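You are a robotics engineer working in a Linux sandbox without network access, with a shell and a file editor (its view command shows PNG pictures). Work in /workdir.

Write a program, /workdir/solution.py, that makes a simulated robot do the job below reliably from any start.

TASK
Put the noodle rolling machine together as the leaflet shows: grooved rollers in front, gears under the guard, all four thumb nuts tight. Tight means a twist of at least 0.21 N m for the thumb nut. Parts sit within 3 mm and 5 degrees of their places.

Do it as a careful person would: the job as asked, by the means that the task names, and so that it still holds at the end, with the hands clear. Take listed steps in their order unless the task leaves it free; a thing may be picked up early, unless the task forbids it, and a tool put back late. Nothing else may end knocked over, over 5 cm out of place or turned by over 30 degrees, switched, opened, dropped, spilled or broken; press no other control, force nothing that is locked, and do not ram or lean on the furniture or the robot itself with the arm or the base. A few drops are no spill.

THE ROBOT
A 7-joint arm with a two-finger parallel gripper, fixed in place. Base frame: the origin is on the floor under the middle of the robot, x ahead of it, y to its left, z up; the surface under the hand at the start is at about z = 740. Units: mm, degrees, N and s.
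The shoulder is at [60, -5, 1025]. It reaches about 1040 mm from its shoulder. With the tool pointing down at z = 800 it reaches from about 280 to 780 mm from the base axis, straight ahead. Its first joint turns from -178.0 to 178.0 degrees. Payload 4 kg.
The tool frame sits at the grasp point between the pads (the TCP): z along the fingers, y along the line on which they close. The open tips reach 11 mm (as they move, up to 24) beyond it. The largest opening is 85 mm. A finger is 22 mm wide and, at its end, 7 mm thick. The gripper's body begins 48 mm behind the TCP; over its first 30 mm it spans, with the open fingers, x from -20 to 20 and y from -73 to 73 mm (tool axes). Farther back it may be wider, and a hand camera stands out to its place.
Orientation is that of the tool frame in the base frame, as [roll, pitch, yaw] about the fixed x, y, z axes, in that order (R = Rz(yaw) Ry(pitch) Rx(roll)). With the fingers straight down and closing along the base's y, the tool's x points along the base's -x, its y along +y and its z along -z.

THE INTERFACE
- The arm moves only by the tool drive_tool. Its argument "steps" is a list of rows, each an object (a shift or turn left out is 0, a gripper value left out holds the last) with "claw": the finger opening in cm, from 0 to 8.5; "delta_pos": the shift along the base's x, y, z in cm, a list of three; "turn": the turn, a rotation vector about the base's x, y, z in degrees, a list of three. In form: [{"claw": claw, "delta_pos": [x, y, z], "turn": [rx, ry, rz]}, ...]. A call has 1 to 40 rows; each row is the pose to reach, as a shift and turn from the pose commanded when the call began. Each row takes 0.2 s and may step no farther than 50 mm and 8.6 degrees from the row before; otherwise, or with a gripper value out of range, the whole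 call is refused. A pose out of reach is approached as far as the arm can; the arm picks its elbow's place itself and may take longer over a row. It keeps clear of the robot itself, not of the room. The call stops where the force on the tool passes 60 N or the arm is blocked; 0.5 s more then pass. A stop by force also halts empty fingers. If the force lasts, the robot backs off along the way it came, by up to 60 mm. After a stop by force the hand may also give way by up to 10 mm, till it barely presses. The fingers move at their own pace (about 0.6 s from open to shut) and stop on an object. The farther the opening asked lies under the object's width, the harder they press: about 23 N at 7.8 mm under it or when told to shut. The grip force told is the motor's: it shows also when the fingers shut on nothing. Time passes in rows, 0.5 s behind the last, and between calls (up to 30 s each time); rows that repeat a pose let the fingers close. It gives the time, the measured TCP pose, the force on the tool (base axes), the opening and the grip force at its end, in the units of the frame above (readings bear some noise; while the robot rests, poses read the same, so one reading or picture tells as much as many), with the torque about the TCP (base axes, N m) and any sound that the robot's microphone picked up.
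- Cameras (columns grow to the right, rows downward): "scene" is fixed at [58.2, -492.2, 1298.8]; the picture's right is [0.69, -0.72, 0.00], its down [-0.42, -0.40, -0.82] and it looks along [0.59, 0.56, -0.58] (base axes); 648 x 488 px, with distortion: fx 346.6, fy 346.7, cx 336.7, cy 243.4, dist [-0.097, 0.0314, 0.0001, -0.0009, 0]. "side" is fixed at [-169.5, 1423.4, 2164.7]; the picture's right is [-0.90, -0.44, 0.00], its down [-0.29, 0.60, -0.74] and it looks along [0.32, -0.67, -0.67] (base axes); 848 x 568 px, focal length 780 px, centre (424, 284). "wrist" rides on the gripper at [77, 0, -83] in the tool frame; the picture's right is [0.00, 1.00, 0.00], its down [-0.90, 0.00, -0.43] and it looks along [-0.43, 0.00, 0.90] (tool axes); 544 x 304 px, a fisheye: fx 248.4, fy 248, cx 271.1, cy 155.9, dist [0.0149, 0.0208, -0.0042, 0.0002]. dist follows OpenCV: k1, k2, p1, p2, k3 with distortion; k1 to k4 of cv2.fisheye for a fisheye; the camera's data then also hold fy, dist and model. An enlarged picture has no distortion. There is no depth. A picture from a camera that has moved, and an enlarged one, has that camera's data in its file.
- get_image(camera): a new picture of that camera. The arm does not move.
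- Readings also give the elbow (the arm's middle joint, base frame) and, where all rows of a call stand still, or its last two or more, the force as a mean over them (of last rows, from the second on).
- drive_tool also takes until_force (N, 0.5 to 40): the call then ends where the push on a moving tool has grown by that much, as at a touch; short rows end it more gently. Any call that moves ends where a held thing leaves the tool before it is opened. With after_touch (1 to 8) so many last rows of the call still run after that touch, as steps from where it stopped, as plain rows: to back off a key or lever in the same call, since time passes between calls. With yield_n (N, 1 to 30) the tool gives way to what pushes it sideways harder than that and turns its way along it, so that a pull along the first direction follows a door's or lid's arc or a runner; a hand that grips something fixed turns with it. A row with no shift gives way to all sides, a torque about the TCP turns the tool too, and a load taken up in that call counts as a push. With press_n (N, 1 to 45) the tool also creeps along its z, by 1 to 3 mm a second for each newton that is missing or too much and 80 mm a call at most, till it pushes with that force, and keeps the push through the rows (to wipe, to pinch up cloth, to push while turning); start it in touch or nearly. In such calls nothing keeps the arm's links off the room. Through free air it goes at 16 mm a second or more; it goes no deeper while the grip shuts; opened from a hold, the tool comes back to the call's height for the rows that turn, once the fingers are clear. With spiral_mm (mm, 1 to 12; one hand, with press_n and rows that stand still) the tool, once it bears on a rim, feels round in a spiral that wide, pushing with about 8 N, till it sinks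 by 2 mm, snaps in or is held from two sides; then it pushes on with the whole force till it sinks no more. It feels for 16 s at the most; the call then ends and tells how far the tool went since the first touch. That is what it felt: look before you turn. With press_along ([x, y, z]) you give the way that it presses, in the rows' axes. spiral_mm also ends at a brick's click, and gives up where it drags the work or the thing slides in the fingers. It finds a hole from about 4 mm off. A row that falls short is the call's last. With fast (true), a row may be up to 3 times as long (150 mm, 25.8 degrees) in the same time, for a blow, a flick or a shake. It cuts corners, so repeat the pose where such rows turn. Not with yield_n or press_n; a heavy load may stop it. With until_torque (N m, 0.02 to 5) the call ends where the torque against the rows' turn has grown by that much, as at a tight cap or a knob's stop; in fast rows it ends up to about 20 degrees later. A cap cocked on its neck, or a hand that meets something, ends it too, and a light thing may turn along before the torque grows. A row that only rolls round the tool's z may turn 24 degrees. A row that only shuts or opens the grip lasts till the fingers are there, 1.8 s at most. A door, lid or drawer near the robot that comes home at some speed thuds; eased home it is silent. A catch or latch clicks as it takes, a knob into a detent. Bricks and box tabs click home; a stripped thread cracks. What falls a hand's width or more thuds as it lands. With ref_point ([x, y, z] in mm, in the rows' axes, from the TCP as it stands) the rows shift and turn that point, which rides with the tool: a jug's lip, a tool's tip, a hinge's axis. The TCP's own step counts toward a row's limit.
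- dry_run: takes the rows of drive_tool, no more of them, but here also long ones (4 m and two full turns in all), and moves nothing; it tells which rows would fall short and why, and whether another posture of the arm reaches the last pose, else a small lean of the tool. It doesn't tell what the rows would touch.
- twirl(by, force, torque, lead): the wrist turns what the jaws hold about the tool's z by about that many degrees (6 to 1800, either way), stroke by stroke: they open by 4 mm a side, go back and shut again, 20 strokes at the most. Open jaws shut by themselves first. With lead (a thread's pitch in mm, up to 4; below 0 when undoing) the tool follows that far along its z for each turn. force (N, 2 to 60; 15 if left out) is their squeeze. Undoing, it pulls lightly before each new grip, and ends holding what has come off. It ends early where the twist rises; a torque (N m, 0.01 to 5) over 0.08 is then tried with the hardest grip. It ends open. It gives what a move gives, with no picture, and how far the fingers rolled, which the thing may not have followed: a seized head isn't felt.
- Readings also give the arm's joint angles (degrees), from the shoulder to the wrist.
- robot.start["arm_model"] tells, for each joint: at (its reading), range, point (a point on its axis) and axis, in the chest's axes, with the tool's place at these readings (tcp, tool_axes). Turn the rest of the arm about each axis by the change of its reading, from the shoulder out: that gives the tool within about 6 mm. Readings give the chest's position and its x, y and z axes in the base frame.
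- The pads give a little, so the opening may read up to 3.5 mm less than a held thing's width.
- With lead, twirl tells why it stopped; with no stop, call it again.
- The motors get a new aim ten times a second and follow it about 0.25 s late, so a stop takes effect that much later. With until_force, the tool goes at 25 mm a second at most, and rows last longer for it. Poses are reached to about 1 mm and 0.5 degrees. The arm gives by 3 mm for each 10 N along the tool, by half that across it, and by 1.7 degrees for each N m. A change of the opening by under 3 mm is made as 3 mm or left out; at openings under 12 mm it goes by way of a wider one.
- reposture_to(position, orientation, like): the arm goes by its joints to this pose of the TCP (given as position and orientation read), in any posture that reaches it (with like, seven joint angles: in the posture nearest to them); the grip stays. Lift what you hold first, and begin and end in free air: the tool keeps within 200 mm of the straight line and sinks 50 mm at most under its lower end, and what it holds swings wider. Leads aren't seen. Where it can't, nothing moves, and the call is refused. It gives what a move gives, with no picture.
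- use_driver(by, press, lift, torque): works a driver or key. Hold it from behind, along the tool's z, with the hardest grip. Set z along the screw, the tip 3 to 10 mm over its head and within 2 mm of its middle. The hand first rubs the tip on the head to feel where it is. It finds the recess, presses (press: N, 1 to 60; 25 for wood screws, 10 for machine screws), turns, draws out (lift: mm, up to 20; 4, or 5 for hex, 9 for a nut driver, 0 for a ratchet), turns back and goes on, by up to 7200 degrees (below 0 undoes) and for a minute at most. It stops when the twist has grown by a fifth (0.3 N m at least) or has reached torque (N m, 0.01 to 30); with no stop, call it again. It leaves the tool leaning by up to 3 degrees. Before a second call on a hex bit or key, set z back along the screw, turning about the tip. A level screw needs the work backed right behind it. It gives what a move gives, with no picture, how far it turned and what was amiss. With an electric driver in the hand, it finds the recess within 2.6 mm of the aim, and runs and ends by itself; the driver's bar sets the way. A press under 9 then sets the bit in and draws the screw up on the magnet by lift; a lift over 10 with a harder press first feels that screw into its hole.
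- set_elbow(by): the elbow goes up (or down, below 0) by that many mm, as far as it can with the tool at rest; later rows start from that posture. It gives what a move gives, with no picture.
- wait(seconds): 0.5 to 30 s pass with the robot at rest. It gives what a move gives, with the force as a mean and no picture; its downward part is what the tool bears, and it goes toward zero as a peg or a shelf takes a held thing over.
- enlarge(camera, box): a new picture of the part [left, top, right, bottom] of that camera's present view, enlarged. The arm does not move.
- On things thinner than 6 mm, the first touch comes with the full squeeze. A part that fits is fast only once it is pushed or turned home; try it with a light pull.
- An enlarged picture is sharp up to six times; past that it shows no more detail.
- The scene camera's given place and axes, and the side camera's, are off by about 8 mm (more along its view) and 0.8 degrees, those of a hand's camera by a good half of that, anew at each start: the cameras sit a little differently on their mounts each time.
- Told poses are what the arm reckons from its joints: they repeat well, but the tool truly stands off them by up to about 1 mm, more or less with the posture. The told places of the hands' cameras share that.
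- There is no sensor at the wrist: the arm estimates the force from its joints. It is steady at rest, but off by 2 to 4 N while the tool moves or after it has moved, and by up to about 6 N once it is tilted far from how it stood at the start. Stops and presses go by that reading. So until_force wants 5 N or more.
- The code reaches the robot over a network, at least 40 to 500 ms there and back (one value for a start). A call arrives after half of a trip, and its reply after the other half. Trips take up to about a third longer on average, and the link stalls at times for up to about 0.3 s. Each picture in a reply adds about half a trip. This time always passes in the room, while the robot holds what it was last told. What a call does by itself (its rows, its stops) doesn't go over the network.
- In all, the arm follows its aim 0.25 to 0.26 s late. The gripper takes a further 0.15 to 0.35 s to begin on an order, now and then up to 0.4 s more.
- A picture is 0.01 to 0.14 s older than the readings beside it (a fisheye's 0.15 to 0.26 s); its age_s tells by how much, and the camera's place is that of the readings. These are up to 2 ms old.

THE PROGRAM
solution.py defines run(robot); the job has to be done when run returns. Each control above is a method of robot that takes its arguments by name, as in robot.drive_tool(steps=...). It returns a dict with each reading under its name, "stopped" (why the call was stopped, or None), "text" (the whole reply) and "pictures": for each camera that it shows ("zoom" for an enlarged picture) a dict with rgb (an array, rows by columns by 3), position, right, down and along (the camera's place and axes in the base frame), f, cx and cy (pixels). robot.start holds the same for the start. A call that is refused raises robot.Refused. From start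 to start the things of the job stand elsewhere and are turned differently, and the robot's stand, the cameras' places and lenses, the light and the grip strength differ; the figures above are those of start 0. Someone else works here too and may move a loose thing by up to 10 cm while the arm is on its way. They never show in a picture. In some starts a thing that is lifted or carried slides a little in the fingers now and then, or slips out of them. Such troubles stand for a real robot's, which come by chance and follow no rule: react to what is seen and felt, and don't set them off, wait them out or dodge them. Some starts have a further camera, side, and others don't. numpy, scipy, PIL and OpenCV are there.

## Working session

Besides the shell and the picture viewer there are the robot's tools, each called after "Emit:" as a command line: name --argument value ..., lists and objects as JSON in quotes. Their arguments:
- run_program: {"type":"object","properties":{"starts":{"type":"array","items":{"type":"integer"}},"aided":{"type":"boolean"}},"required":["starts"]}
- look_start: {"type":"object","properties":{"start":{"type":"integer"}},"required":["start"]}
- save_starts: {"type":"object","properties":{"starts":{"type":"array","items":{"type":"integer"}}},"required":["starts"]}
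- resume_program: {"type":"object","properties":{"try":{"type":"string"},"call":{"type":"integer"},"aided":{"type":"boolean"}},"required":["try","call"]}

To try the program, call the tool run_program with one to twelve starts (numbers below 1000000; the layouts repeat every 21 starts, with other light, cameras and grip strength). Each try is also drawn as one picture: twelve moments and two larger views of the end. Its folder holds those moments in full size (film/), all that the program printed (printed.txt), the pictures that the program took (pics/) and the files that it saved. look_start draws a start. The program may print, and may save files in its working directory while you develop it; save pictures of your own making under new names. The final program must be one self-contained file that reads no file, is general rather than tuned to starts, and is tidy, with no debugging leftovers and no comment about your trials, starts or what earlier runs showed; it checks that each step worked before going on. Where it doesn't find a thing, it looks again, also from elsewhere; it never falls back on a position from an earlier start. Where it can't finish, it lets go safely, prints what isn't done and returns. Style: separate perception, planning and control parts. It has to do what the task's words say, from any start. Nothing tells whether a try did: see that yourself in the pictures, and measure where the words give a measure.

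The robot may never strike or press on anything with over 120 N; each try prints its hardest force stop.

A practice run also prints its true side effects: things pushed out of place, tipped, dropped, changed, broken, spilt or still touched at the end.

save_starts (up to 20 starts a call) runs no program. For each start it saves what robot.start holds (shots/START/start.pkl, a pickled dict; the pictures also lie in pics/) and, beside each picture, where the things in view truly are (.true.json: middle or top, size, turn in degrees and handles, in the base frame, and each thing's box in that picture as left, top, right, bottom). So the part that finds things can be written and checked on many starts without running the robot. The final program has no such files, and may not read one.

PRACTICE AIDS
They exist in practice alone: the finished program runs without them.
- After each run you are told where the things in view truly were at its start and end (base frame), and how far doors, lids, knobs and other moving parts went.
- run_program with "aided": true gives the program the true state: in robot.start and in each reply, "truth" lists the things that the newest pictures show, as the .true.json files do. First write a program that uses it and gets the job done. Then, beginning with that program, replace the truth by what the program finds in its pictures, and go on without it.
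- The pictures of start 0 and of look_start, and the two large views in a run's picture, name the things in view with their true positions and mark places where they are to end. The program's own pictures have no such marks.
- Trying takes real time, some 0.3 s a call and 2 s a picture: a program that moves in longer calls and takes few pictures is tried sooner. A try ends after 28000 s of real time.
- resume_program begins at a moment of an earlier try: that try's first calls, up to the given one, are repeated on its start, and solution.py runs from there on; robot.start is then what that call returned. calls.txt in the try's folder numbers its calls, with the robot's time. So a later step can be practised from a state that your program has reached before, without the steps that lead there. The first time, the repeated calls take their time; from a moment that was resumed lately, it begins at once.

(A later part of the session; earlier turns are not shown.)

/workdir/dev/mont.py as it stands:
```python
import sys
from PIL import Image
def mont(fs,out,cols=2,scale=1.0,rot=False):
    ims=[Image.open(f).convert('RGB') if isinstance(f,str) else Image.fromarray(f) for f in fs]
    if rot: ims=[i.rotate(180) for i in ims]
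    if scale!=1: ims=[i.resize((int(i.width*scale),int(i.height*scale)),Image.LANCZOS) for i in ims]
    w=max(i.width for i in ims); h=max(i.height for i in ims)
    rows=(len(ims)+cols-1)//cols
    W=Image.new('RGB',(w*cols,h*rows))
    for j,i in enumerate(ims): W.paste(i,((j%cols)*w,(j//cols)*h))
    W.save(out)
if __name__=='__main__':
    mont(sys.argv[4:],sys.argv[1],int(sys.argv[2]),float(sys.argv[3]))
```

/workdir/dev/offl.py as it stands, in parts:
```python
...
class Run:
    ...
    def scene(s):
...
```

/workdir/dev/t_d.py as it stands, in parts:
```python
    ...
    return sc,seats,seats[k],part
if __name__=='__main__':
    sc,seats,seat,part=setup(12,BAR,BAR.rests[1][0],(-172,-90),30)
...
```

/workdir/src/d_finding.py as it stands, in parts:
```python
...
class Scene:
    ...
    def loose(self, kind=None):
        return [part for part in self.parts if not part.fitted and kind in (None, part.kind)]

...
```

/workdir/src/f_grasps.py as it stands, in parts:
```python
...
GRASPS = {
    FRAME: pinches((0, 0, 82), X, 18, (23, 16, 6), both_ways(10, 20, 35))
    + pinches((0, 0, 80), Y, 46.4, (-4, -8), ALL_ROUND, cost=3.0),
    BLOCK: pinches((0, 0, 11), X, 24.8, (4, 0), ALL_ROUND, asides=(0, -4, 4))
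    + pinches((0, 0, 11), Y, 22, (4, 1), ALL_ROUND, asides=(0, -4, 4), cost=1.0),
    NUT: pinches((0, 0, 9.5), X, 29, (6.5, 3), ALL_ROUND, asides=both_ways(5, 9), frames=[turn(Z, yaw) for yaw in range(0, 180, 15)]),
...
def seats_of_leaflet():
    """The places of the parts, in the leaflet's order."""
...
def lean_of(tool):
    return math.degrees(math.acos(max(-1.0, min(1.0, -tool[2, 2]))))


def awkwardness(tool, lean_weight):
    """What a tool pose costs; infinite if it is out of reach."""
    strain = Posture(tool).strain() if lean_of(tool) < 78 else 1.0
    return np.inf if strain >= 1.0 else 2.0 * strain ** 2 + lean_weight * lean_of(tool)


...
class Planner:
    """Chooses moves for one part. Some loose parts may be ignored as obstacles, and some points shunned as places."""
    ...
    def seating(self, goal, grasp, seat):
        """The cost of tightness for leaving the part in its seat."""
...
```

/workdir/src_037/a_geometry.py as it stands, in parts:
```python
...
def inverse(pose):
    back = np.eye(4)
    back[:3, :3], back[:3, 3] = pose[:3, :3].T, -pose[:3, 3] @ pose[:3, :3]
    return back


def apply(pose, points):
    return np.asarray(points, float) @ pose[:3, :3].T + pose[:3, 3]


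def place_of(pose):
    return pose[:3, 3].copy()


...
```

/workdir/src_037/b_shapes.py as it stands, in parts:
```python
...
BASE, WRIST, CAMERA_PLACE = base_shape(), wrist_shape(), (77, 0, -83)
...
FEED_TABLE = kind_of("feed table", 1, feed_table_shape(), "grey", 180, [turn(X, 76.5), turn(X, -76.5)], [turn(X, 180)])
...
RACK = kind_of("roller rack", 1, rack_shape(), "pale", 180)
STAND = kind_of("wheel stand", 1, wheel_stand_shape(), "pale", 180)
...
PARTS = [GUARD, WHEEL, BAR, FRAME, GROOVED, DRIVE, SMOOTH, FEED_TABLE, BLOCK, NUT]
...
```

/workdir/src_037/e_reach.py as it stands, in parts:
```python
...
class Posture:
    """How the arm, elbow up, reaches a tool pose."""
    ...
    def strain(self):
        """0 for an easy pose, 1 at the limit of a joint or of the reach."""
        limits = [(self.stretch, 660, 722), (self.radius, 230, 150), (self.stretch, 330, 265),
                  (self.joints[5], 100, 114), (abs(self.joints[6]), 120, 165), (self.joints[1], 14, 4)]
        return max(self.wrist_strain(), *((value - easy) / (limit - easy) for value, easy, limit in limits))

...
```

```bash
cd /workdir/runs/040_start36; python - <<'E'
import glob,json,os
import numpy as np
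fs=sorted(glob.glob('pics/*_zoom.json'),key=lambda f:int(os.path.basename(f).split('_')[0]))
calls=[l.split() for l in open('calls.txt') if 'enlarge' in l]
print(len(fs),len(calls))
for f,c in list(zip(fs,calls))[-62:]:
    j=json.load(open(f)); print(os.path.basename(f)[:-10],c[0],c[1],np.round(j['position']),round(j['f']),end=' | ')
E
```

```text
155 155
510 455 1273.6 [297. 434. 971.] 1610 | 513 458 1283.3 [297. 434. 970.] 1617 | 516 461 1292.6 [298. 433. 970.] 1610 | 519 464 1301.9 [298. 433. 970.] 1610 | 522 467 1311.3 [298. 434. 970.] 1610 | 525 470 1320.9 [298. 433. 970.] 1610 | 527 472 1323.5 [ 297.  432. 1030.] 1052 | 531 475 1334.0 [500.  58. 929.] 1586 | 538 482 1353.4 [ 476.  561. 1015.] 1072 | 539 483 1354.1 [ 476.  561. 1015.] 302 | 575 517 1493.2 [392. 528. 970.] 1610 | 578 520 1503.2 [392. 529. 970.] 1610 | 581 523 1514.7 [392. 529. 971.] 1632 | 584 526 1524.9 [392. 529. 971.] 1610 | 587 529 1534.8 [392. 529. 971.] 1613 | 589 531 1537.5 [ 392.  529. 1031.] 1061 | 594 535 1571.2 [298. 755. 953.] 714 | 600 541 1590.1 [538. 213. 936.] 432 | 605 546 1601.2 [580. 145. 948.] 692 | 608 549 1629.9 [476. 319. 966.] 650 | 615 556 1644.4 [514. 330. 917.] 422 | 621 561 1654.4 [513. 329. 964.] 643 | 624 564 1681.3 [513. 330. 966.] 650 | 630 570 1693.0 [514. 331. 916.] 424 | 635 575 1703.7 [513. 330. 964.] 643 | 638 578 1729.1 [514. 330. 967.] 651 | 645 584 1740.6 [513. 331. 916.] 424 | 650 589 1751.3 [515. 329. 965.] 646 | 653 592 1779.3 [514. 330. 966.] 651 | 659 598 1790.4 [513. 331. 916.] 424 | 664 603 1800.2 [513. 330. 966.] 653 | 668 607 1812.1 [513.  78. 856.] 599 | 675 613 1828.2 [497. 469. 921.] 378 | 676 614 1829.3 [497. 469. 920.] 298 | 694 632 1921.5 [495. 469. 921.] 373 | 695 633 1922.5 [495. 469. 921.] 300 | 709 646 2004.6 [513. 136. 804.] 363 | 714 651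 2020.2 [512.  62. 829.] 606 | 717 654 2025.9 [516.  78. 856.] 598 | 724 660 2042.1 [498. 468. 920.] 378 | 725 661 2043.3 [498. 468. 920.] 300 | 745 680 2141.8 [499. 469. 920.] 380 | 746 681 2142.9 [499. 469. 920.] 300 | 759 694 2228.3 [521. 138. 828.] 366 | 764 699 2239.1 [520.  57. 831.] 634 | 767 702 2244.9 [520.  80. 856.] 598 | 774 708 2260.9 [497. 470. 921.] 376 | 775 709 2262.0 [497. 470. 920.] 299 | 794 728 2346.7 [497. 472. 920.] 368 | 795 729 2347.8 [497. 472. 920.] 297 | 806 739 2397.2 [570. 424. 918.] 612 | 809 742 2404.8 [ 761.  418. 1024.] 738 | 816 749 2420.7 [509. 293. 979.] 508 | 821 754 2430.6 [ 506.  272. 1025.] 739 | 824 757 2435.2 [ 510.  332. 1008.] 714 | 830 763 2448.2 [ 497.  462. 1087.] 502 | 831 764 2448.8 [ 497.  462. 1087.] 525 | 851 784 2487.7 [ 526.  430. 1008.] 587 | 856 788 2499.3 [-145.  621.  951.] 794 | 862 794 2516.0 [ 324.  678. 1036.] 550 | 863 795 2516.7 [ 324.  678. 1036.] 806 | 884 816 2556.2 [ 352.  649. 1023.] 639 | 
```

```bash
cd /workdir/dev; sed -i "s#sub('\([a-h]_[a-z]*\)',#sub('src/\1.py',#" e19.py; python e19.py; grep -n "kind_of(\|Kind(" ../src/b_shapes.py; export OMP_NUM_THREADS=1; python - <<'E'
from lib import *
for k in PARTS+[RACK,STAND]:
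    print(k.name,[[len(telling_yaws(k.shape,r,10)) for r in rs] for rs in k.rests],[len(telling_yaws(k.shape,r,10)) for r in k.leaning] if k in PARTS else '')
E
time timeout 550 python t_38.py | tail -n +2 | tail -12
```

```text
179:def kind_of(name, count, shape, colour, *falls, **more):
181:    return Kind(name, count, shape, colour, rests, **more)
187:    return Kind(name, count, shape, colour, [[resting(shape, lift=7.3)], [resting(shape)]], (3, 3, 0.15, 0.01, 0.1, 2), spigot)
194:    return Kind("hand wheel", 1, shape, "red", rests, (3, 3, 1.2, 12, 2, 6))
197:FRAME = kind_of("side frame", 2, frame_shape(), "pale", [turn(Y, 93.7), turn(Y, -93.7)])
198:BAR = kind_of("clamp bar", 2, bar_shape(), "red", [turn(Y, 90)])
199:BLOCK = kind_of("bearing block", 4, block_shape(), "brass", [turn(X, 90)], [turn(Y, 90)], play=(2, 2, 0.1, 0.05, 0.05, 6))
200:NUT = kind_of("thumb nut", 4, nut_shape(), "dark", [turn(X, 90)], [turn(X, 180)], play=(2, 2, 0.1, 0.05, 0.05, 6))
201:GUARD = kind_of("gear guard", 1, guard_shape(), "green", [turn(Y, 96.3), turn(X, 90), turn(X, -90)], [turn(Y, -90)])
202:FEED_TABLE = kind_of("feed table", 1, feed_table_shape(), "grey", [turn(X, 76.5), turn(X, -76.5)], [turn(X, 180)])
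205:RACK = kind_of("roller rack", 1, rack_shape(), "pale")
206:STAND = kind_of("wheel stand", 1, wheel_stand_shape(), "pale")
gear guard [[36], [36, 36, 36], [36]] [36, 36, 36, 36, 36, 36, 36, 36, 36, 36, 36, 36, 36, 36, 36, 36, 36, 36, 36, 36, 36, 36, 36, 36, 36, 36, 36, 36, 36, 36, 36, 36, 36, 36, 36, 36, 36, 36, 36, 36, 36, 36, 36, 36, 36]
hand wheel [[36, 36, 36, 36, 36, 36, 36, 36, 36, 36, 36, 36], [36, 36, 36, 36, 36, 36, 36, 36], [36]] [36, 36, 36, 36, 36, 36, 36, 36, 36, 36, 36, 36, 36, 36, 36, 36, 36, 36, 36, 36, 36, 36, 36, 36, 36, 36, 36, 36, 36, 36, 36, 36, 36, 36, 36, 36, 36, 36, 36, 36, 36, 36, 36, 36, 36, 36, 36, 36, 36, 36, 36, 36, 36, 36, 36, 36, 36, 36, 36, 36, 36]
clamp bar [[18], [18]] [18, 36, 36, 36, 36, 18, 36, 36, 36]
side frame [[18], [36, 36]] [18, 36, 36, 36, 36, 36, 36, 36, 36, 36, 36, 36, 36, 36]
grooved roller [[36], [36]] [36, 36, 36, 36, 36]
drive roller [[36], [36]] [36, 36, 36, 36, 36]
smooth roller [[36], [36]] [36, 36, 36, 36, 36]
feed table [[18], [36, 36], [18]] [18, 36, 36, 36, 36, 36, 36, 36, 36, 36, 36, 36, 36, 36, 18, 36, 36, 36, 36]
bearing block [[18], [18], [18]] [18, 36, 36, 36, 36, 18, 36, 36, 36, 18, 36, 36]
thumb nut [[1], [36], [1]] [1, 36, 36, 36, 36, 36, 36, 1, 36]
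roller rack [[18]] 
wheel stand [[18]] 
   plaus True m0.97 [528.15 314.42 758.51] True clr -0.9
found [(array([528.15, 314.42, 758.51]), 0.9714940989608959, True)]
   plaus True m0.91 [528.7  314.71 757.65] True clr -0.3
[(array([528.7 , 314.71, 757.65]), 0.9127347697744685, True)]
real	0m27.191s
user	0m26.383s
sys	0m0.442s
```

```bash
cd /workdir/runs/040_start36/pics; python ../../../dev/mont.py /tmp/m.png 4 0.6 668_zoom.png 675_zoom.png 676_zoom.png 694_zoom.png 709_zoom.png 714_zoom.png 717_zoom.png 724_zoom.png 759_zoom.png 774_zoom.png 794_zoom.png 806_zoom.png; sed -n 605,650p ../calls.txt | tr '\n' '|'
```

```text
605 1810.0 s drive_tool|606 1811.7 s set_elbow|607 1812.1 s enlarge|608 1814.5 s drive_tool|609 1817.5 s drive_tool|610 1819.6 s drive_tool|611 1821.4 s drive_tool|612 1827.8 s drive_tool|613 1828.2 s enlarge|614 1829.3 s enlarge|615 1834.2 s drive_tool|616 1835.8 s drive_tool|617 1837.2 s drive_tool|618 1838.7 s drive_tool|619 1840.0 s drive_tool|620 1841.4 s drive_tool|621 1843.3 s drive_tool|622 1856.7 s drive_tool|623 1858.7 s drive_tool|624 1876.3 s drive_tool|625 1878.4 s drive_tool|626 1895.9 s drive_tool|627 1897.8 s drive_tool|628 1915.2 s drive_tool|629 1917.2 s drive_tool|630 1919.3 s drive_tool|631 1921.1 s drive_tool|632 1921.5 s enlarge|633 1922.5 s enlarge|634 1927.0 s drive_tool|635 1928.8 s drive_tool|636 1941.7 s drive_tool|637 1943.8 s drive_tool|638 1955.3 s drive_tool|639 1957.5 s drive_tool|640 1975.0 s drive_tool|641 1976.1 s drive_tool|642 1993.9 s drive_tool|643 1995.7 s drive_tool|644 1998.3 s drive_tool|645 2004.2 s drive_tool|646 2004.6 s enlarge|647 2013.0 s drive_tool|648 2015.4 s drive_tool|649 2017.3 s drive_tool|650 2019.7 s drive_tool|
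```

View /tmp/m.png

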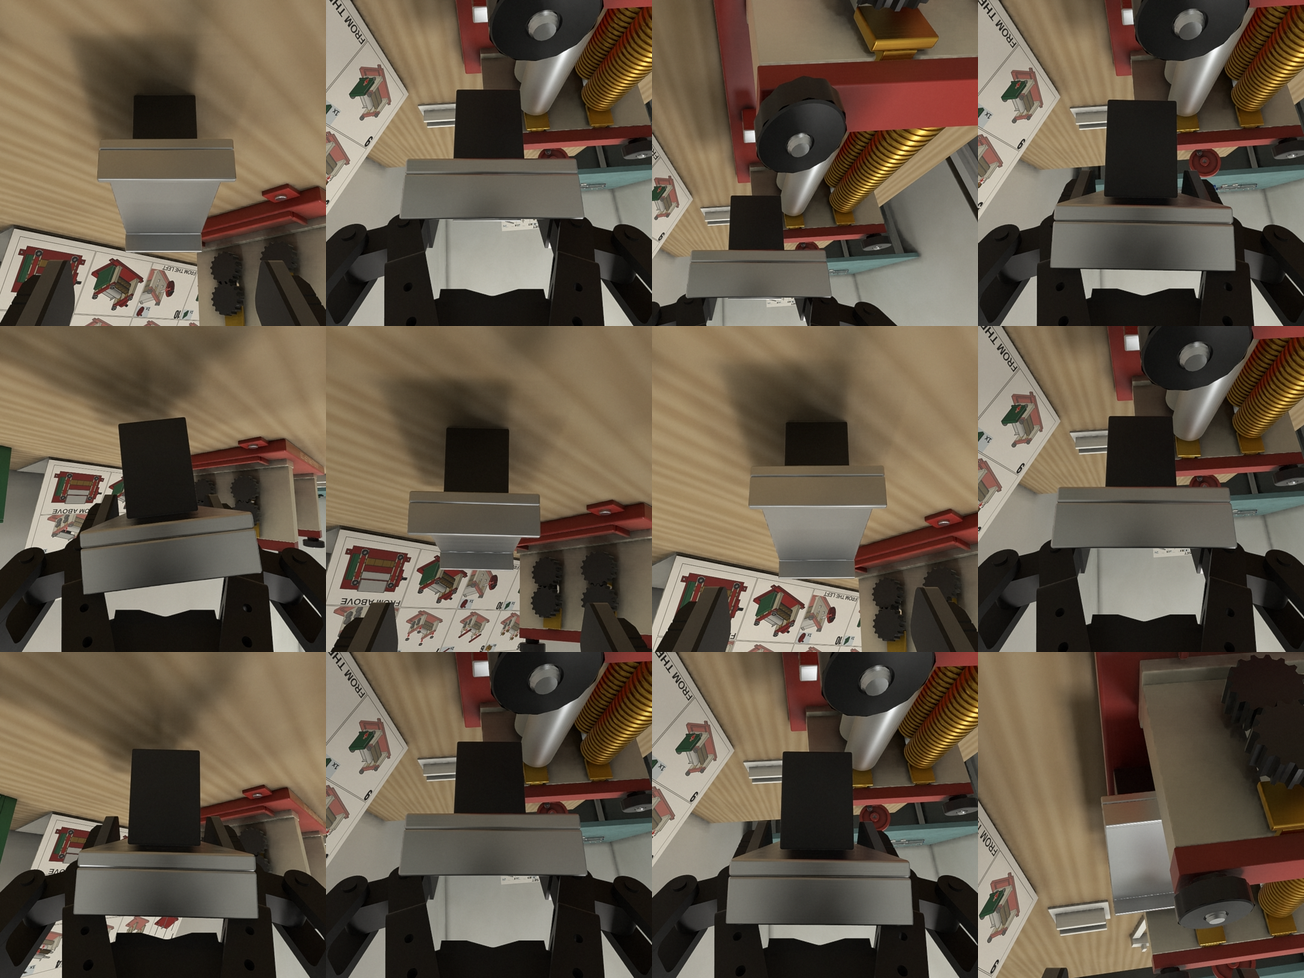

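```bash
cd /workdir/dev; cat > t_36.py <<'E'
from offl import *
r=Run('040_start36'); sc=r.scene(); seats=seats_of_leaflet()
k=[s.kind for s in seats].index(FEED_TABLE); seat=seats[k]
for s in seats[:k]:
    p=sc.loose(s.kind)[0]; p.pose=sc.machine@s.pose; p.fitted=True; s.part=p
ft=sc.loose(FEED_TABLE)[0]
if __name__=='__main__':
    print('leaflet',apply(inverse(sc.machine),place_of(sc.leaflet)),[(p.kind.name,apply(inverse(sc.machine),p.middle).round()) for p in sc.loose()+sc.holders])
    pl=Planner(sc,ft); rows=[]
    for g in GRASPS[FEED_TABLE]:
        for spin in seat.turns:
            goal=sc.machine@seat.pose@seat.let_go@spin; tool=goal@g.tool
            if lean_of(tool)<70:
                rows.append((g.cost,awkwardness(tool,0.06),pl.seating(goal,g,seat),lean_of(tool),g.width,Posture(tool).strain(),apply(inverse(sc.machine),apply(tool,CAMERA_PLACE)).round(),apply(inverse(sc.machine),place_of(tool)).round()))
    for row in sorted(rows,key=lambda r:r[0]+0.06*r[3])[:45]: print('c%.2f awk %.2f seat %.2f lean %.0f w%.0f strain %.2f'%row[:6],*row[6:])
E
export OMP_NUM_THREADS=1; timeout 550 python t_36.py; cat ../src/e_reach.py
```

```text
calib 8 8 [-3.64 -2.22  3.78  0.53  0.58 -0.51 -1.89  0.99 -6.84 -0.27  0.15  0.11] rms 1.35
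calib 8 8 [-0.05  0.03  0.02  0.01  0.03  0.16 -0.43  0.08  0.06  0.02  0.08 -0.14] rms 1.13
leaflet [186.15 -51.9  -12.09] [('gear guard', array([ 220., -344.,   32.])), ('hand wheel', array([-27., 119.,  26.])), ('feed table', array([186., 350.,  15.])), ('roller rack', array([-54., 299.,   0.])), ('wheel stand', array([145., 226.,  -5.]))]
c0.00 awk 0.67 seat inf lean 4 w53 strain 0.47 [ 88. -77. 169.] [82. -0. 86.]
c0.00 awk 0.67 seat inf lean 4 w53 strain 0.47 [ 88.  77. 169.] [82. -0. 86.]
c0.00 awk 0.67 seat inf lean 4 w53 strain 0.47 [ 88.  77. 169.] [82. -0. 86.]
c0.00 awk 0.67 seat inf lean 4 w53 strain 0.47 [ 88. -77. 169.] [82. -0. 86.]
c0.25 awk 0.63 seat inf lean 4 w53 strain 0.45 [ 88. -77. 164.] [82.  0. 81.]
c0.25 awk 0.63 seat inf lean 4 w53 strain 0.45 [ 88.  77. 164.] [82.  0. 81.]
c0.25 awk 0.63 seat inf lean 4 w53 strain 0.45 [ 88.  77. 164.] [82.  0. 81.]
c0.25 awk 0.63 seat inf lean 4 w53 strain 0.45 [ 88. -77. 164.] [82.  0. 81.]
c0.00 awk 2.16 seat inf lean 15 w53 strain 0.79 [ 89. -49. 186.] [82.  4. 86.]
c0.00 awk 2.16 seat inf lean 15 w53 strain 0.79 [ 87. 100. 146.] [82.  4. 86.]
c0.00 awk 2.16 seat inf lean 15 w53 strain 0.79 [ 87. 100. 146.] [82.  4. 86.]
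c0.00 awk 2.16 seat inf lean 15 w53 strain 0.79 [ 89. -49. 186.] [82.  4. 86.]
c0.00 awk 1.04 seat inf lean 16 w53 strain 0.23 [ 89.  49. 186.] [82. -4. 86.]
c0.00 awk 1.04 seat inf lean 16 w53 strain 0.23 [  87. -100.  146.] [82. -4. 86.]
c0.00 awk 1.04 seat inf lean 16 w53 strain 0.23 [  87. -100.  146.] [82. -4. 86.]
c0.00 awk 1.04 seat inf lean 16 w53 strain 0.23 [ 89.  49. 186.] [82. -4. 86.]
c0.25 awk 2.08 seat inf lean 15 w53 strain 0.76 [ 89. -50. 180.] [82.  3. 80.]
c0.25 awk 2.08 seat inf lean 15 w53 strain 0.76 [ 86.  99. 141.] [82.  3. 80.]
c0.25 awk 2.08 seat inf lean 15 w53 strain 0.76 [ 86.  99. 141.] [82.  3. 80.]
c0.25 awk 2.08 seat inf lean 15 w53 strain 0.76 [ 89. -50. 180.] [82.  3. 80.]
c0.25 awk 1.02 seat inf lean 16 w53 strain 0.21 [ 89.  50. 180.] [82. -3. 80.]
c0.25 awk 1.02 seat inf lean 16 w53 strain 0.21 [ 86. -99. 141.] [82. -3. 80.]
c0.25 awk 1.02 seat inf lean 16 w53 strain 0.21 [ 86. -99. 141.] [82. -3. 80.]
c0.25 awk 1.02 seat inf lean 16 w53 strain 0.21 [ 89.  50. 180.] [82. -3. 80.]
c0.00 awk inf seat inf lean 30 w53 strain 1.15 [ 90. -17. 194.] [82.  8. 84.]
c0.00 awk inf seat inf lean 30 w53 strain 1.15 [ 85. 116. 117.] [82.  8. 84.]
c0.00 awk inf seat inf lean 30 w53 strain 1.15 [ 85. 116. 117.] [82.  8. 84.]
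c0.00 awk inf seat inf lean 30 w53 strain 1.15 [ 90. -17. 194.] [82.  8. 84.]
c0.00 awk 1.83 seat inf lean 30 w53 strain 0.08 [ 90.  17. 194.] [82. -8. 84.]
c0.00 awk 1.83 seat 0.93 lean 30 w53 strain 0.08 [  85. -116.  117.] [82. -8. 84.]
c0.00 awk 1.83 seat 0.93 lean 30 w53 strain 0.08 [  85. -116.  117.] [82. -8. 84.]
c0.00 awk 1.83 seat inf lean 30 w53 strain 0.08 [ 90.  17. 194.] [82. -8. 84.]
c0.25 awk inf seat inf lean 30 w53 strain 1.12 [ 90. -20. 189.] [82.  5. 79.]
c0.25 awk inf seat inf lean 30 w53 strain 1.12 [ 84. 113. 113.] [82.  5. 79.]
c0.25 awk inf seat inf lean 30 w53 strain 1.12 [ 84. 113. 113.] [82.  5. 79.]
c0.25 awk inf seat inf lean 30 w53 strain 1.12 [ 90. -20. 189.] [82.  5. 79.]
c0.25 awk 1.83 seat inf lean 30 w53 strain 0.06 [ 90.  20. 189.] [82. -5. 79.]
c0.25 awk 1.83 seat inf lean 30 w53 strain 0.06 [  84. -113.  113.] [82. -5. 79.]
c0.25 awk 1.83 seat inf lean 30 w53 strain 0.06 [  84. -113.  113.] [82. -5. 79.]
c0.25 awk 1.83 seat inf lean 30 w53 strain 0.06 [ 90.  20. 189.] [82. -5. 79.]
c2.00 awk inf seat inf lean 4 w60 strain 1.07 [  9.   0. 137.] [80. -0. 48.]
c2.00 awk 0.46 seat 0.84 lean 4 w60 strain 0.34 [162.  -0. 126.] [80. -0. 48.]
c2.00 awk 0.46 seat 0.84 lean 4 w60 strain 0.34 [162.  -0. 126.] [80. -0. 48.]
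c2.00 awk inf seat inf lean 4 w60 strain 1.07 [  9.   0. 137.] [80. -0. 48.]
c2.25 awk inf seat inf lean 4 w60 strain 1.07 [  9.   0. 142.] [80.  0. 53.]


# ======================================================================================
# Planning: reach, paths and viewpoints
# ======================================================================================

SHOULDER = np.array([60.0, 0.0, 1025.0])
UPPER_ARM, FOREARM, WRIST_TO_TCP = 420.8, 314.4, 309.5
OUTWARD = frame((0, 0, 0), X, -Y, -Z)


def corner_angle(a, b, opposite):
    return math.acos(max(-1.0, min(1.0, (a * a + b * b - opposite ** 2) / (2 * a * b))))


class Posture:
    """How the arm, elbow up, reaches a tool pose."""

    def __init__(self, tool):
        self.wrist = place_of(tool) - WRIST_TO_TCP * tool[:3, 2]
        offset = self.wrist - SHOULDER
        self.stretch, self.radius = math.hypot(*offset), math.hypot(*offset[:2])
        azimuth, slope = math.atan2(offset[1], offset[0]), math.atan2(self.radius, offset[2])
        upper = slope - corner_angle(UPPER_ARM, self.stretch, FOREARM)
        fore = slope + corner_angle(FOREARM, self.stretch, UPPER_ARM)
        out = np.array([math.cos(azimuth), math.sin(azimuth), 0.0])
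        self.elbow = SHOULDER + UPPER_ARM * (math.sin(upper) * out + math.cos(upper) * Z)
        local = np.array([math.cos(fore) * out - math.sin(fore) * Z, (-out[1], out[0], 0.0),
                          math.sin(fore) * out + math.cos(fore) * Z]) @ tool[:3, :3]
        self.joints = np.degrees([azimuth, upper, 0.0, fore - upper, -math.atan2(local[1, 2], local[0, 2]),
                                  math.acos(min(local[2, 2], 1.0)), math.atan2(local[2, 1], local[2, 0])])

    def wrist_strain(self):
        """0 for an easy pose, 1 where the wrist is nearly straight or swung far round."""
        return max(0.0, (35 - self.joints[5]) / 20, (abs(self.joints[4]) - 70) / 55)

    def strain(self):
        """0 for an easy pose, 1 at the limit of a joint or of the reach."""
        limits = [(self.stretch, 660, 722), (self.radius, 230, 150), (self.stretch, 330, 265),
                  (self.joints[5], 100, 114), (abs(self.joints[6]), 120, 165), (self.joints[1], 14, 4)]
        return max(self.wrist_strain(), *((value - easy) / (limit - easy) for value, easy, limit in limits))

    def links(self):
        """Points on the middle lines of the upper arm and the forearm."""
        return np.vstack([np.linspace(self.elbow, end, 6) for end in (self.wrist, (self.elbow + SHOULDER) / 2)])


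def stance_of(tool, roll=None):
    """A pose as its offset from the shoulder, two leans, and a twist that is unwound as the last joint is."""
    offset = place_of(tool) - SHOULDER
    local = turn(Z, -bearing(offset)) @ tool
    lean = unit(np.cross(local[:3, 2], Z)) * angle_between(-Z, local[:3, 2])
    roll = Posture(tool).joints[6] if roll is None else roll
    spin = roll + wrap(bearing((turn(lean, -1.0) @ local)[:3, 0]) - roll)
    return np.r_[offset, lean[:2], spin]


def pose_of(stance):
    return (shift(*SHOULDER + stance[:3]) @ turn(Z, bearing(stance)) @ turn([*stance[3:5], 0], 1.0)
            @ turn(Z, stance[5]) @ OUTWARD)


def home_pose(tool, lean=0.0):
    """A pose high in free air, in the direction of a given one; the tool may lean outward about the wrist."""
    home = pose_of(np.r_[400 * heading(np.clip(bearing(stance_of(tool)), -45, 45)) + 95 * Z, 0, 0, 0])
    return home @ shift(z=-WRIST_TO_TCP) @ turn(Y, lean) @ shift(z=WRIST_TO_TCP)


def stances_through(corners):
    """Stances on the straight ways between some, about a finger's width apart."""
    legs = [corners[:1]]
    for a, b in zip(corners, corners[1:]):
        turning = np.linalg.norm((b - a)[3:5]) + abs(b[5] + bearing(b) - a[5] - bearing(a))
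        legs.append(np.linspace(a, b, int(np.ceil(max(np.linalg.norm((b - a)[:3]), 3 * turning) / 22)) + 1)[1:])
    return np.vstack(legs)


def routes(first, last):
    """Ways from one stance to another: low and then up, or up, across and down; some pass with the tool upright."""
    def placed(stance, height, radius=np.inf):
        scale = min(1.0, radius / np.hypot(*stance[:2]))
        return np.r_[scale * stance[:2], max(height, stance[2]), stance[3:]]

    back = (first - last)[:2]
    for lift, short, side in itertools.product((0, 30, 70), (130, 200, 280), (0, -45, 45)):
        if np.linalg.norm(back) > short and last[2] > first[2] + lift:
            below = np.r_[last[:2] + short * heading(bearing(back) + side)[:2], first[2] + lift, last[3:]]
            yield [first, placed(first, below[2]), below, placed(below, last[2]), last]
    for lift, radius in itertools.product((-300, -40, 0, 40, 90, 150, 230, 320), (1000, 650, 520, 400)):
        height = max(first[2], last[2]) + lift
        a, b = placed(first, height, radius), placed(last, height, radius)
        middle = (a + b) / 2
        middle[:2] = unit(middle[:2]) * (np.hypot(*a[:2]) + np.hypot(*b[:2])) / 2
        upright = placed(middle, height, 560) * [1, 1, 1, 0, 0, 1]
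        for step, via in itertools.product((30, 1000), ([], [middle], [upright])):
            up, down = (placed(end, min(height, end[2] + step)) for end in (first, last))
            yield [first, up, a, *via, b, down, last]


def open_room(poses, cloud, obstacles, enough):
    """The least room, roughly, that a cloud of points in the tool frame and the arm keep over the poses."""
    points = np.vstack([apply(pose, cloud) for pose in poses])
    links = np.vstack([Posture(pose).links() for pose in poses])
    for shape, there in obstacles:
        enough = shape.nearest(apply(inverse(there), points), enough)
        if shape is not ROBOT_STAND[0]:
            enough = shape.nearest(apply(inverse(there), links), enough + 55) - 55
    return enough


def hand_cloud(opening):
    return np.vstack([hand_shape(round(opening)).sketch, WRIST.sketch])


def way_out(tool, direction, cloud, obstacles, least=0.0):
    """The pose after a straight retreat into free air, or as far as the reach allows."""
    best, stretch = tool, Posture(tool).stretch
    for distance in np.arange(10, 200, 10):
        pose = moved(tool, distance * direction)
        if not min(252, stretch) <= Posture(pose).stretch <= max(724, stretch):
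            break
        best = pose
        if distance >= least and open_room([pose], cloud, obstacles, 24.0) >= 24.0:
            break
    return best


def plan_path(start, roll, goal, cloud, obstacles, risk):
    """The cheapest route that keeps clear of the obstacles, and if it can, of the wrist's dead point.

    The risk adds to the cost of a route's points.
    """
    ends = [Posture(start), Posture(goal)]
    wanted = min(open_room([pose], cloud, obstacles, 30.0) for pose in (start, goal)) - 2
    shortest, longest = min(250, ends[0].stretch - 14), max(722, *(end.stretch + 1 for end in ends))
    steepest, hardest = min(4, ends[0].joints[1] - 1), max(1.15, *(end.wrist_strain() + 0.05 for end in ends))
    ways = [stances_through(corners) for corners in routes(stance_of(start, roll), stance_of(goal))]
    costs = [len(way) + np.abs(np.diff(way[:, :3], axis=0)).sum() / 1000 + risk(SHOULDER + way[:, :3]).sum() for way in ways]
    best = (min(wanted - 3, 8), None)
    for k in np.unique(np.round(costs, 3), return_index=True)[1]:
        poses = [start] + [pose_of(stance) for stance in ways[k][1:-1]] + [goal]
        postures = [Posture(pose) for pose in poses]
        smooth = max(posture.wrist_strain() for posture in postures) < hardest
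        if (all(shortest < posture.stretch < longest and posture.joints[1] > steepest for posture in postures)
                and (smooth or best[0] < wanted) and open_room(poses[::5], cloud, obstacles, 30.0) >= best[0]):
            room = min(open_room(poses, cloud, obstacles, 30.0), wanted)
            if room == wanted and smooth:
                return poses
            best = max(best, (room, poses), key=lambda item: item[0])
    return best[1]


def viewpoint(mount, point, distance, side, slant, aim):
    """The tool pose whose camera looks at a point from a side (a bearing), slanted from the vertical.

    The line of sight makes the angle aim with the fingers.
    """
    tool = turn(Z, side) @ turn(Y, slant - aim) @ OUTWARD
    eye = point + distance * (turn(Z, side) @ turn(Y, slant))[:3, 2]
    return moved(tool, eye - apply(tool, place_of(mount)))


def best_viewpoint(mount, point, options, cloud, obstacles):
    """The cheapest reachable and clear one of (cost, distance, side, slant, aim)."""
    tools = [(cost, viewpoint(mount, point, *option)) for cost, *option in options]
    rated = [(cost + Posture(tool).strain(), tool) for cost, tool in tools if Posture(tool).strain() < 0.95]
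    for _, tool in sorted(rated, key=lambda item: item[0]):
        if open_room([tool], cloud, obstacles, 25.0) >= 25.0:
            return tool
    return None
```

```bash
cd /workdir/runs/040_start36/pics; python ../../../dev/mont.py /tmp/m.png 4 0.55 594_zoom.png 600_zoom.png 605_zoom.png 608_zoom.png 615_zoom.png 621_zoom.png 624_zoom.png 630_zoom.png 635_zoom.png 659_zoom.png 664_zoom.png 668_zoom.png
```

```text
(no output)
```

View /tmp/m.png

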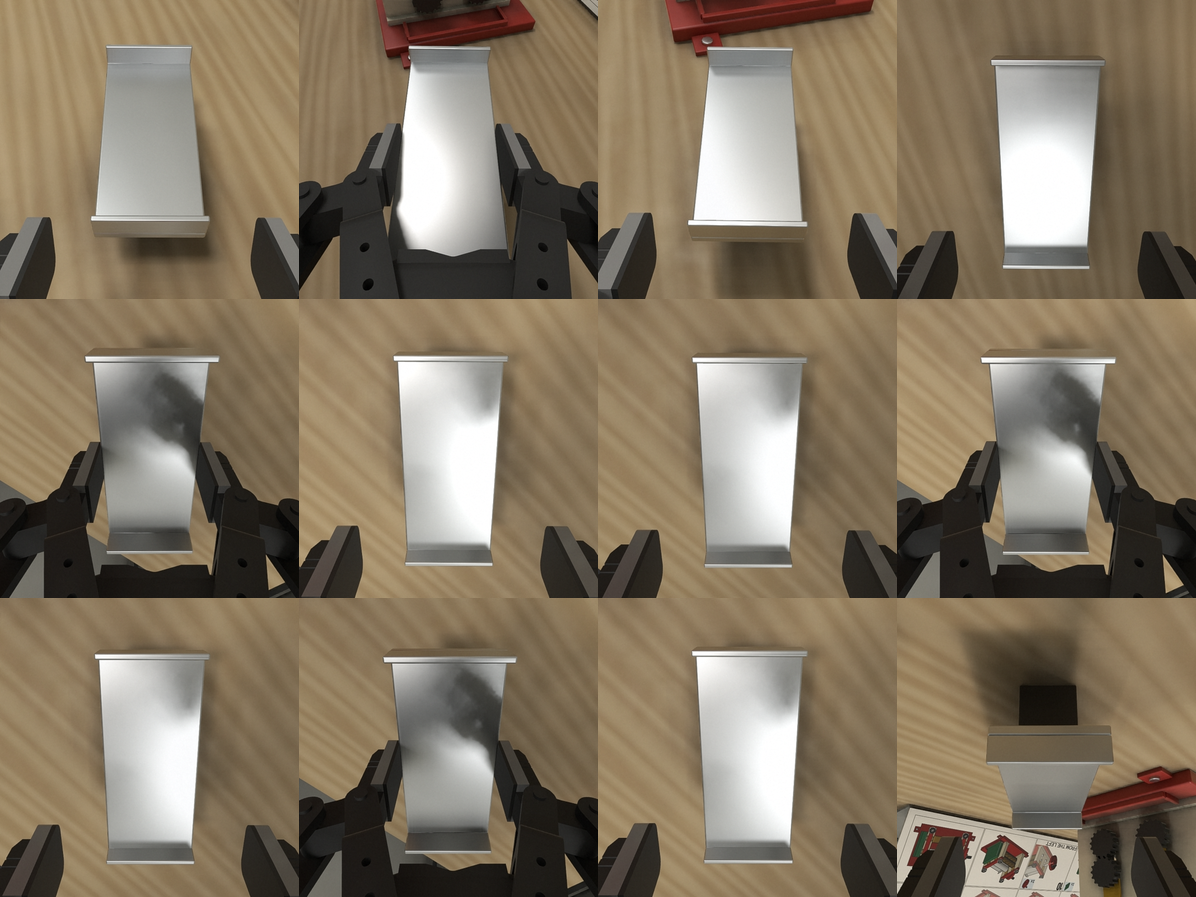

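```bash
cd /workdir/runs; for r in 039_* 033_* 032_* 03[0-1]_*; do [ -f $r/log.txt ] && { echo "== $r"; awk '/feed table <-/{p=1} /gear guard <-/{p=0} p' $r/log.txt | grep -E "feed table <-|push left|SETBACK|felt|inspect" | cut -c1-150 | tail -5; }; done 2>/dev/null | head -120
```

```text
== 039_start29
[540] feed table <- feed table [507.55 256.35 770.93] seat w 53 67.0 lean 30 skew 0 t 1425.2
[561]     push left 1.4 off [-0.81  0.02 -1.21] F [1.2 1.6 0.4] row 8: force
[564]   inspect 0.94 [-0.47 -0.94 -0.21 -0.01 -0.05  2.09]
[569]     push left -0.3 off [-0.34 -0.41 -0.33] F [ 1.3  2.3 -0.1] None
[572]   inspect 0.88 [-0.28 -0.6  -0.09 -0.02  0.   -0.21]
== 039_start30
== 039_start31
[590] feed table <- feed table [499.36 280.65 770.71] seat w 53 67.0 lean 30 skew 0 t 1631.8
[609]     push left 1.3 off [-0.73 -0.1  -1.05] F [1.9 1.6 3. ] None
[612]   inspect 0.95 [ 0.41 -0.5  -0.16 -0.01  0.04  3.52]
[622]     push left -0.5 off [-0.45 -0.13 -0.  ] F [ 3.5  1.2 -1.1] None
[625]   inspect 0.88 [ 0.05 -0.6  -0.06 -0.02  0.    0.08]
== 039_start40
[530] feed table <- feed table [736.08 568.96 771.43] bench w 53 67.0 lean 45 skew 0 t 1455.4
[543]     push left 1.7 off [-1.46  0.2  -0.96] F [ 2.9 -2.1 -1.6] row 10: force
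[546] feed table <- feed table [572.7  -78.67 771.49] seat w 53 67.0 lean 0 skew 0 t 1498.1
[563]     push left -2.3 off [-0.33  0.47  2.34] F [ 0.3 -2.  -1.8] None
[566]   inspect 0.91 [-0.35 -0.25 -0.32  0.   -0.04  1.91]
== 039_start41
[554] feed table <- feed table [732.66 564.42 771.33] bench w 53 67.0 lean 45 skew 0 t 1384.9
[567]     push left -1.3 off [-0.67 -0.23  1.19] F [-2.1  0.1  5. ] None
[570] feed table <- feed table [580.18 -50.3  771.13] seat w 53 67.0 lean 30 skew 0 t 1422.7
[585]     push left 1.9 off [-0.41 -0.11 -1.99] F [ 0.5 -1.  -1.2] row 9: force
[588]   inspect 0.92 [ 0.18 -1.06 -0.16 -0.   -0.04  1.07]
== 039_start46
[533] feed table <- feed table [233.7  864.75 771.61] bench w 2.6 16.6 lean 30 skew 0 t 1394.8
[546]     push left -2.1 off [-0.81 -0.4   1.97] F [-0.5 -0.5  0.8] None
[549] feed table <- feed table [593.23 170.27 771.38] seat w 53 67.0 lean 30 skew 0 t 1432.5
[565]     push left -0.9 off [ 0.24 -0.49  0.86] F [0.4 0.6 1. ] None
[568]   inspect 0.95 [ 0.07 -0.99 -0.22 -0.01 -0.05  0.2 ]
== 039_start49
[518] feed table <- feed table [-101.81  743.62  770.09] seat w 53 67.0 lean 30 skew 0 t 1313.8
[538]     push left 1.7 off [-1.28 -0.01 -1.26] F [-1.3  0.2  1.5] row 9: force
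[541]   inspect 0.94 [-0.6  -1.07 -0.25 -0.   -0.05 -0.22]
== 033_start15
[582] feed table <- feed table [238.14 872.58 771.14] bench w 53 67.0 lean 60 skew 0 t 1491.0
[591] SETBACK the feed table slipped out of the fingers
[597] feed table <- feed table [511.71 255.66 770.92] seat w 53 67.0 lean 30 skew 0 t 1533.3
[616]     push left 1.0 off [-0.31 -0.51 -1.06] F [ 0.7 -2.7  0.2] row 9: force
[619]   inspect 0.96 [ 0.54 -0.37 -0.21 -0.   -0.05 -0.41]
== 033_start23
[578]     felt ['the tool went since the first touch: [2.1, 0.6, -5.8]', 'row 3: it sank and bears again, or is held from two sides; the commanded pos
[579]     push left 1.5 off [-5.22 -3.52  4.54] F [0.3 0.7 2.2] row 5: force
[582]   inspect 0.81 [ 0.92 -0.72  0.    0.01  0.01  3.45]
[590]     push left -0.6 off [-0.57 -0.07  0.58] F [0.2 0.3 1. ] None
[593]   inspect 0.88 [-0.44 -0.12 -0.28 -0.01  0.01  0.  ]
== 033_start26
[643]     felt ['the tool went since the first touch: [1.8, -0.6, -3.2]', 'row 3: it sank and bears again, or is held from two sides; the commanded po
[644]     push left 1.2 off [-3.49 -5.22  1.27] F [-2.7 -1.3  7.6] None
[647]   inspect 0.84 [ 1.08 -0.71 -0.09  0.01 -0.02  3.17]
[656]     push left -0.5 off [-0.54 -0.14 -0.5 ] F [ 1.1 -1.1  1.2] None
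[659]   inspect 0.87 [-0.02 -0.22 -0.18 -0.02 -0.01  0.04]
== 033_start32
== 033_start33
== 033_start34
[489] feed table <- feed table [790.79 555.43 770.6 ] bench w 53 67.0 lean 45 skew 0 t 1355.4
[502]     push left -0.4 off [-0.29 -0.47  0.81] F [-2.2 -2.8  5.7] None
[505] feed table <- feed table [ 547.16 -181.97  770.37] seat w 53 67.0 lean 30 skew 0 t 1400.3
[523]     push left 2.4 off [-0.81 -0.15 -2.31] F [-0.1 -2.3  2.2] row 9: force
[526]   inspect 0.95 [-0.13 -0.65 -0.13 -0.   -0.03 -0.9 ]
== 033_start8
[577]     felt ['the tool went since the first touch: [2.3, 0.6, -9.1]', 'row 3: it sank and bears again, or is held from two sides; the commanded pos
[577]     push left -6.5 off [ 4.6  -3.18  4.64] F [-1.7 -0.6  1.8] row 3: it sank and bears again, or is held from two sides; the commanded pose is n
[580]   inspect 0.91 [ 0.32 -0.89 -0.17 -0.01 -0.05  2.72]
[591]     push left -0.7 off [-0.72  0.22 -0.16] F [ 1.7 -0.7  0.5] None
[594]   inspect 0.88 [ 0.56 -0.54 -0.02 -0.02  0.    0.01]
== 032_start1
[521] feed table <- feed table [630.14 389.15 770.58] seat w 53 67.0 lean 30 skew 0 t 1238.8
[535]     push left 0.5 off [-0.36  0.18 -0.35] F [-2.6 -0.3 -3.5] row 8: force
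[538]   inspect 0.92 [-0.25 -0.81 -0.16  0.01  0.05 -3.74]
[543]     push left -0.6 off [-0.56  0.2  -0.08] F [ 0.7  1.1 -1.4] None
[546]   inspect 0.87 [ 0.25 -0.46 -0.04 -0.01  0.01 -0.31]
== 032_start10
[502] feed table <- feed table [256.   882.67 770.98] bench w 53 77.5 lean 45 skew -15 t 1332.8
[516]     push left -0.5 off [0.29 0.02 0.46] F [ 0.7 -0.4  2.1] row 10: force
[519] feed table <- feed table [578.45  29.37 770.94] seat w 53 67.0 lean 30 skew 0 t 1377.0
[531]     push left 0.3 off [ 0.1  -0.54 -0.39] F [ 2.2 -0.6  6.1] None
[534]   inspect 0.92 [ 0.6  -1.2  -0.2   0.01 -0.05 -0.01]
== 032_start15
== 032_start3
[528] feed table <- feed table [ 437.87 -367.81  772.52] seat w 53 67.0 lean 0 skew 0 t 1341.0
[540]     push left -2.4 off [-0.29 -0.44  2.39] F [-0.8  0.2 -0.6] None
[543]   inspect 0.90 [-0.22 -0.15 -0.28 -0.   -0.02 -2.42]
[548]     push left -0.5 off [-0.48 -0.36 -0.09] F [ 0.4 -0.6 -1.2] None
[551]   inspect 0.88 [ 0.27 -0.2  -0.31 -0.01  0.01 -0.29]
== 032_start7
[550] feed table <- feed table [-105.44  744.    770.62] bench w 53 67.0 lean 15 skew 0 t 1339.9
[562]     push left -1.4 off [-0.36 -0.07  1.39] F [-2.  -0.6  1.5] None
[565] feed table <- feed table [509.14 255.86 770.82] seat w 53 67.0 lean 0 skew 0 t 1373.4
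[578]     push left -2.1 off [ 0.32 -0.43  2.06] F [-0.7  1.  -1.1] None
[581]   inspect 0.89 [-0.28 -0.66 -0.34 -0.   -0.03  0.1 ]
== 032_start8
== 032_start9
[520] feed table <- feed table [256.47 689.76 770.23] seat w 53 67.0 lean 30 skew 0 t 1450.3
[537]     push left 2.2 off [-0.94  0.5  -2.05] F [0.9 1.5 1.2] row 8: force
[540]   inspect 0.93 [ 0.78 -0.64 -0.31  0.01  0.07 -1.67]
== 030_start6
== 031_start0
```

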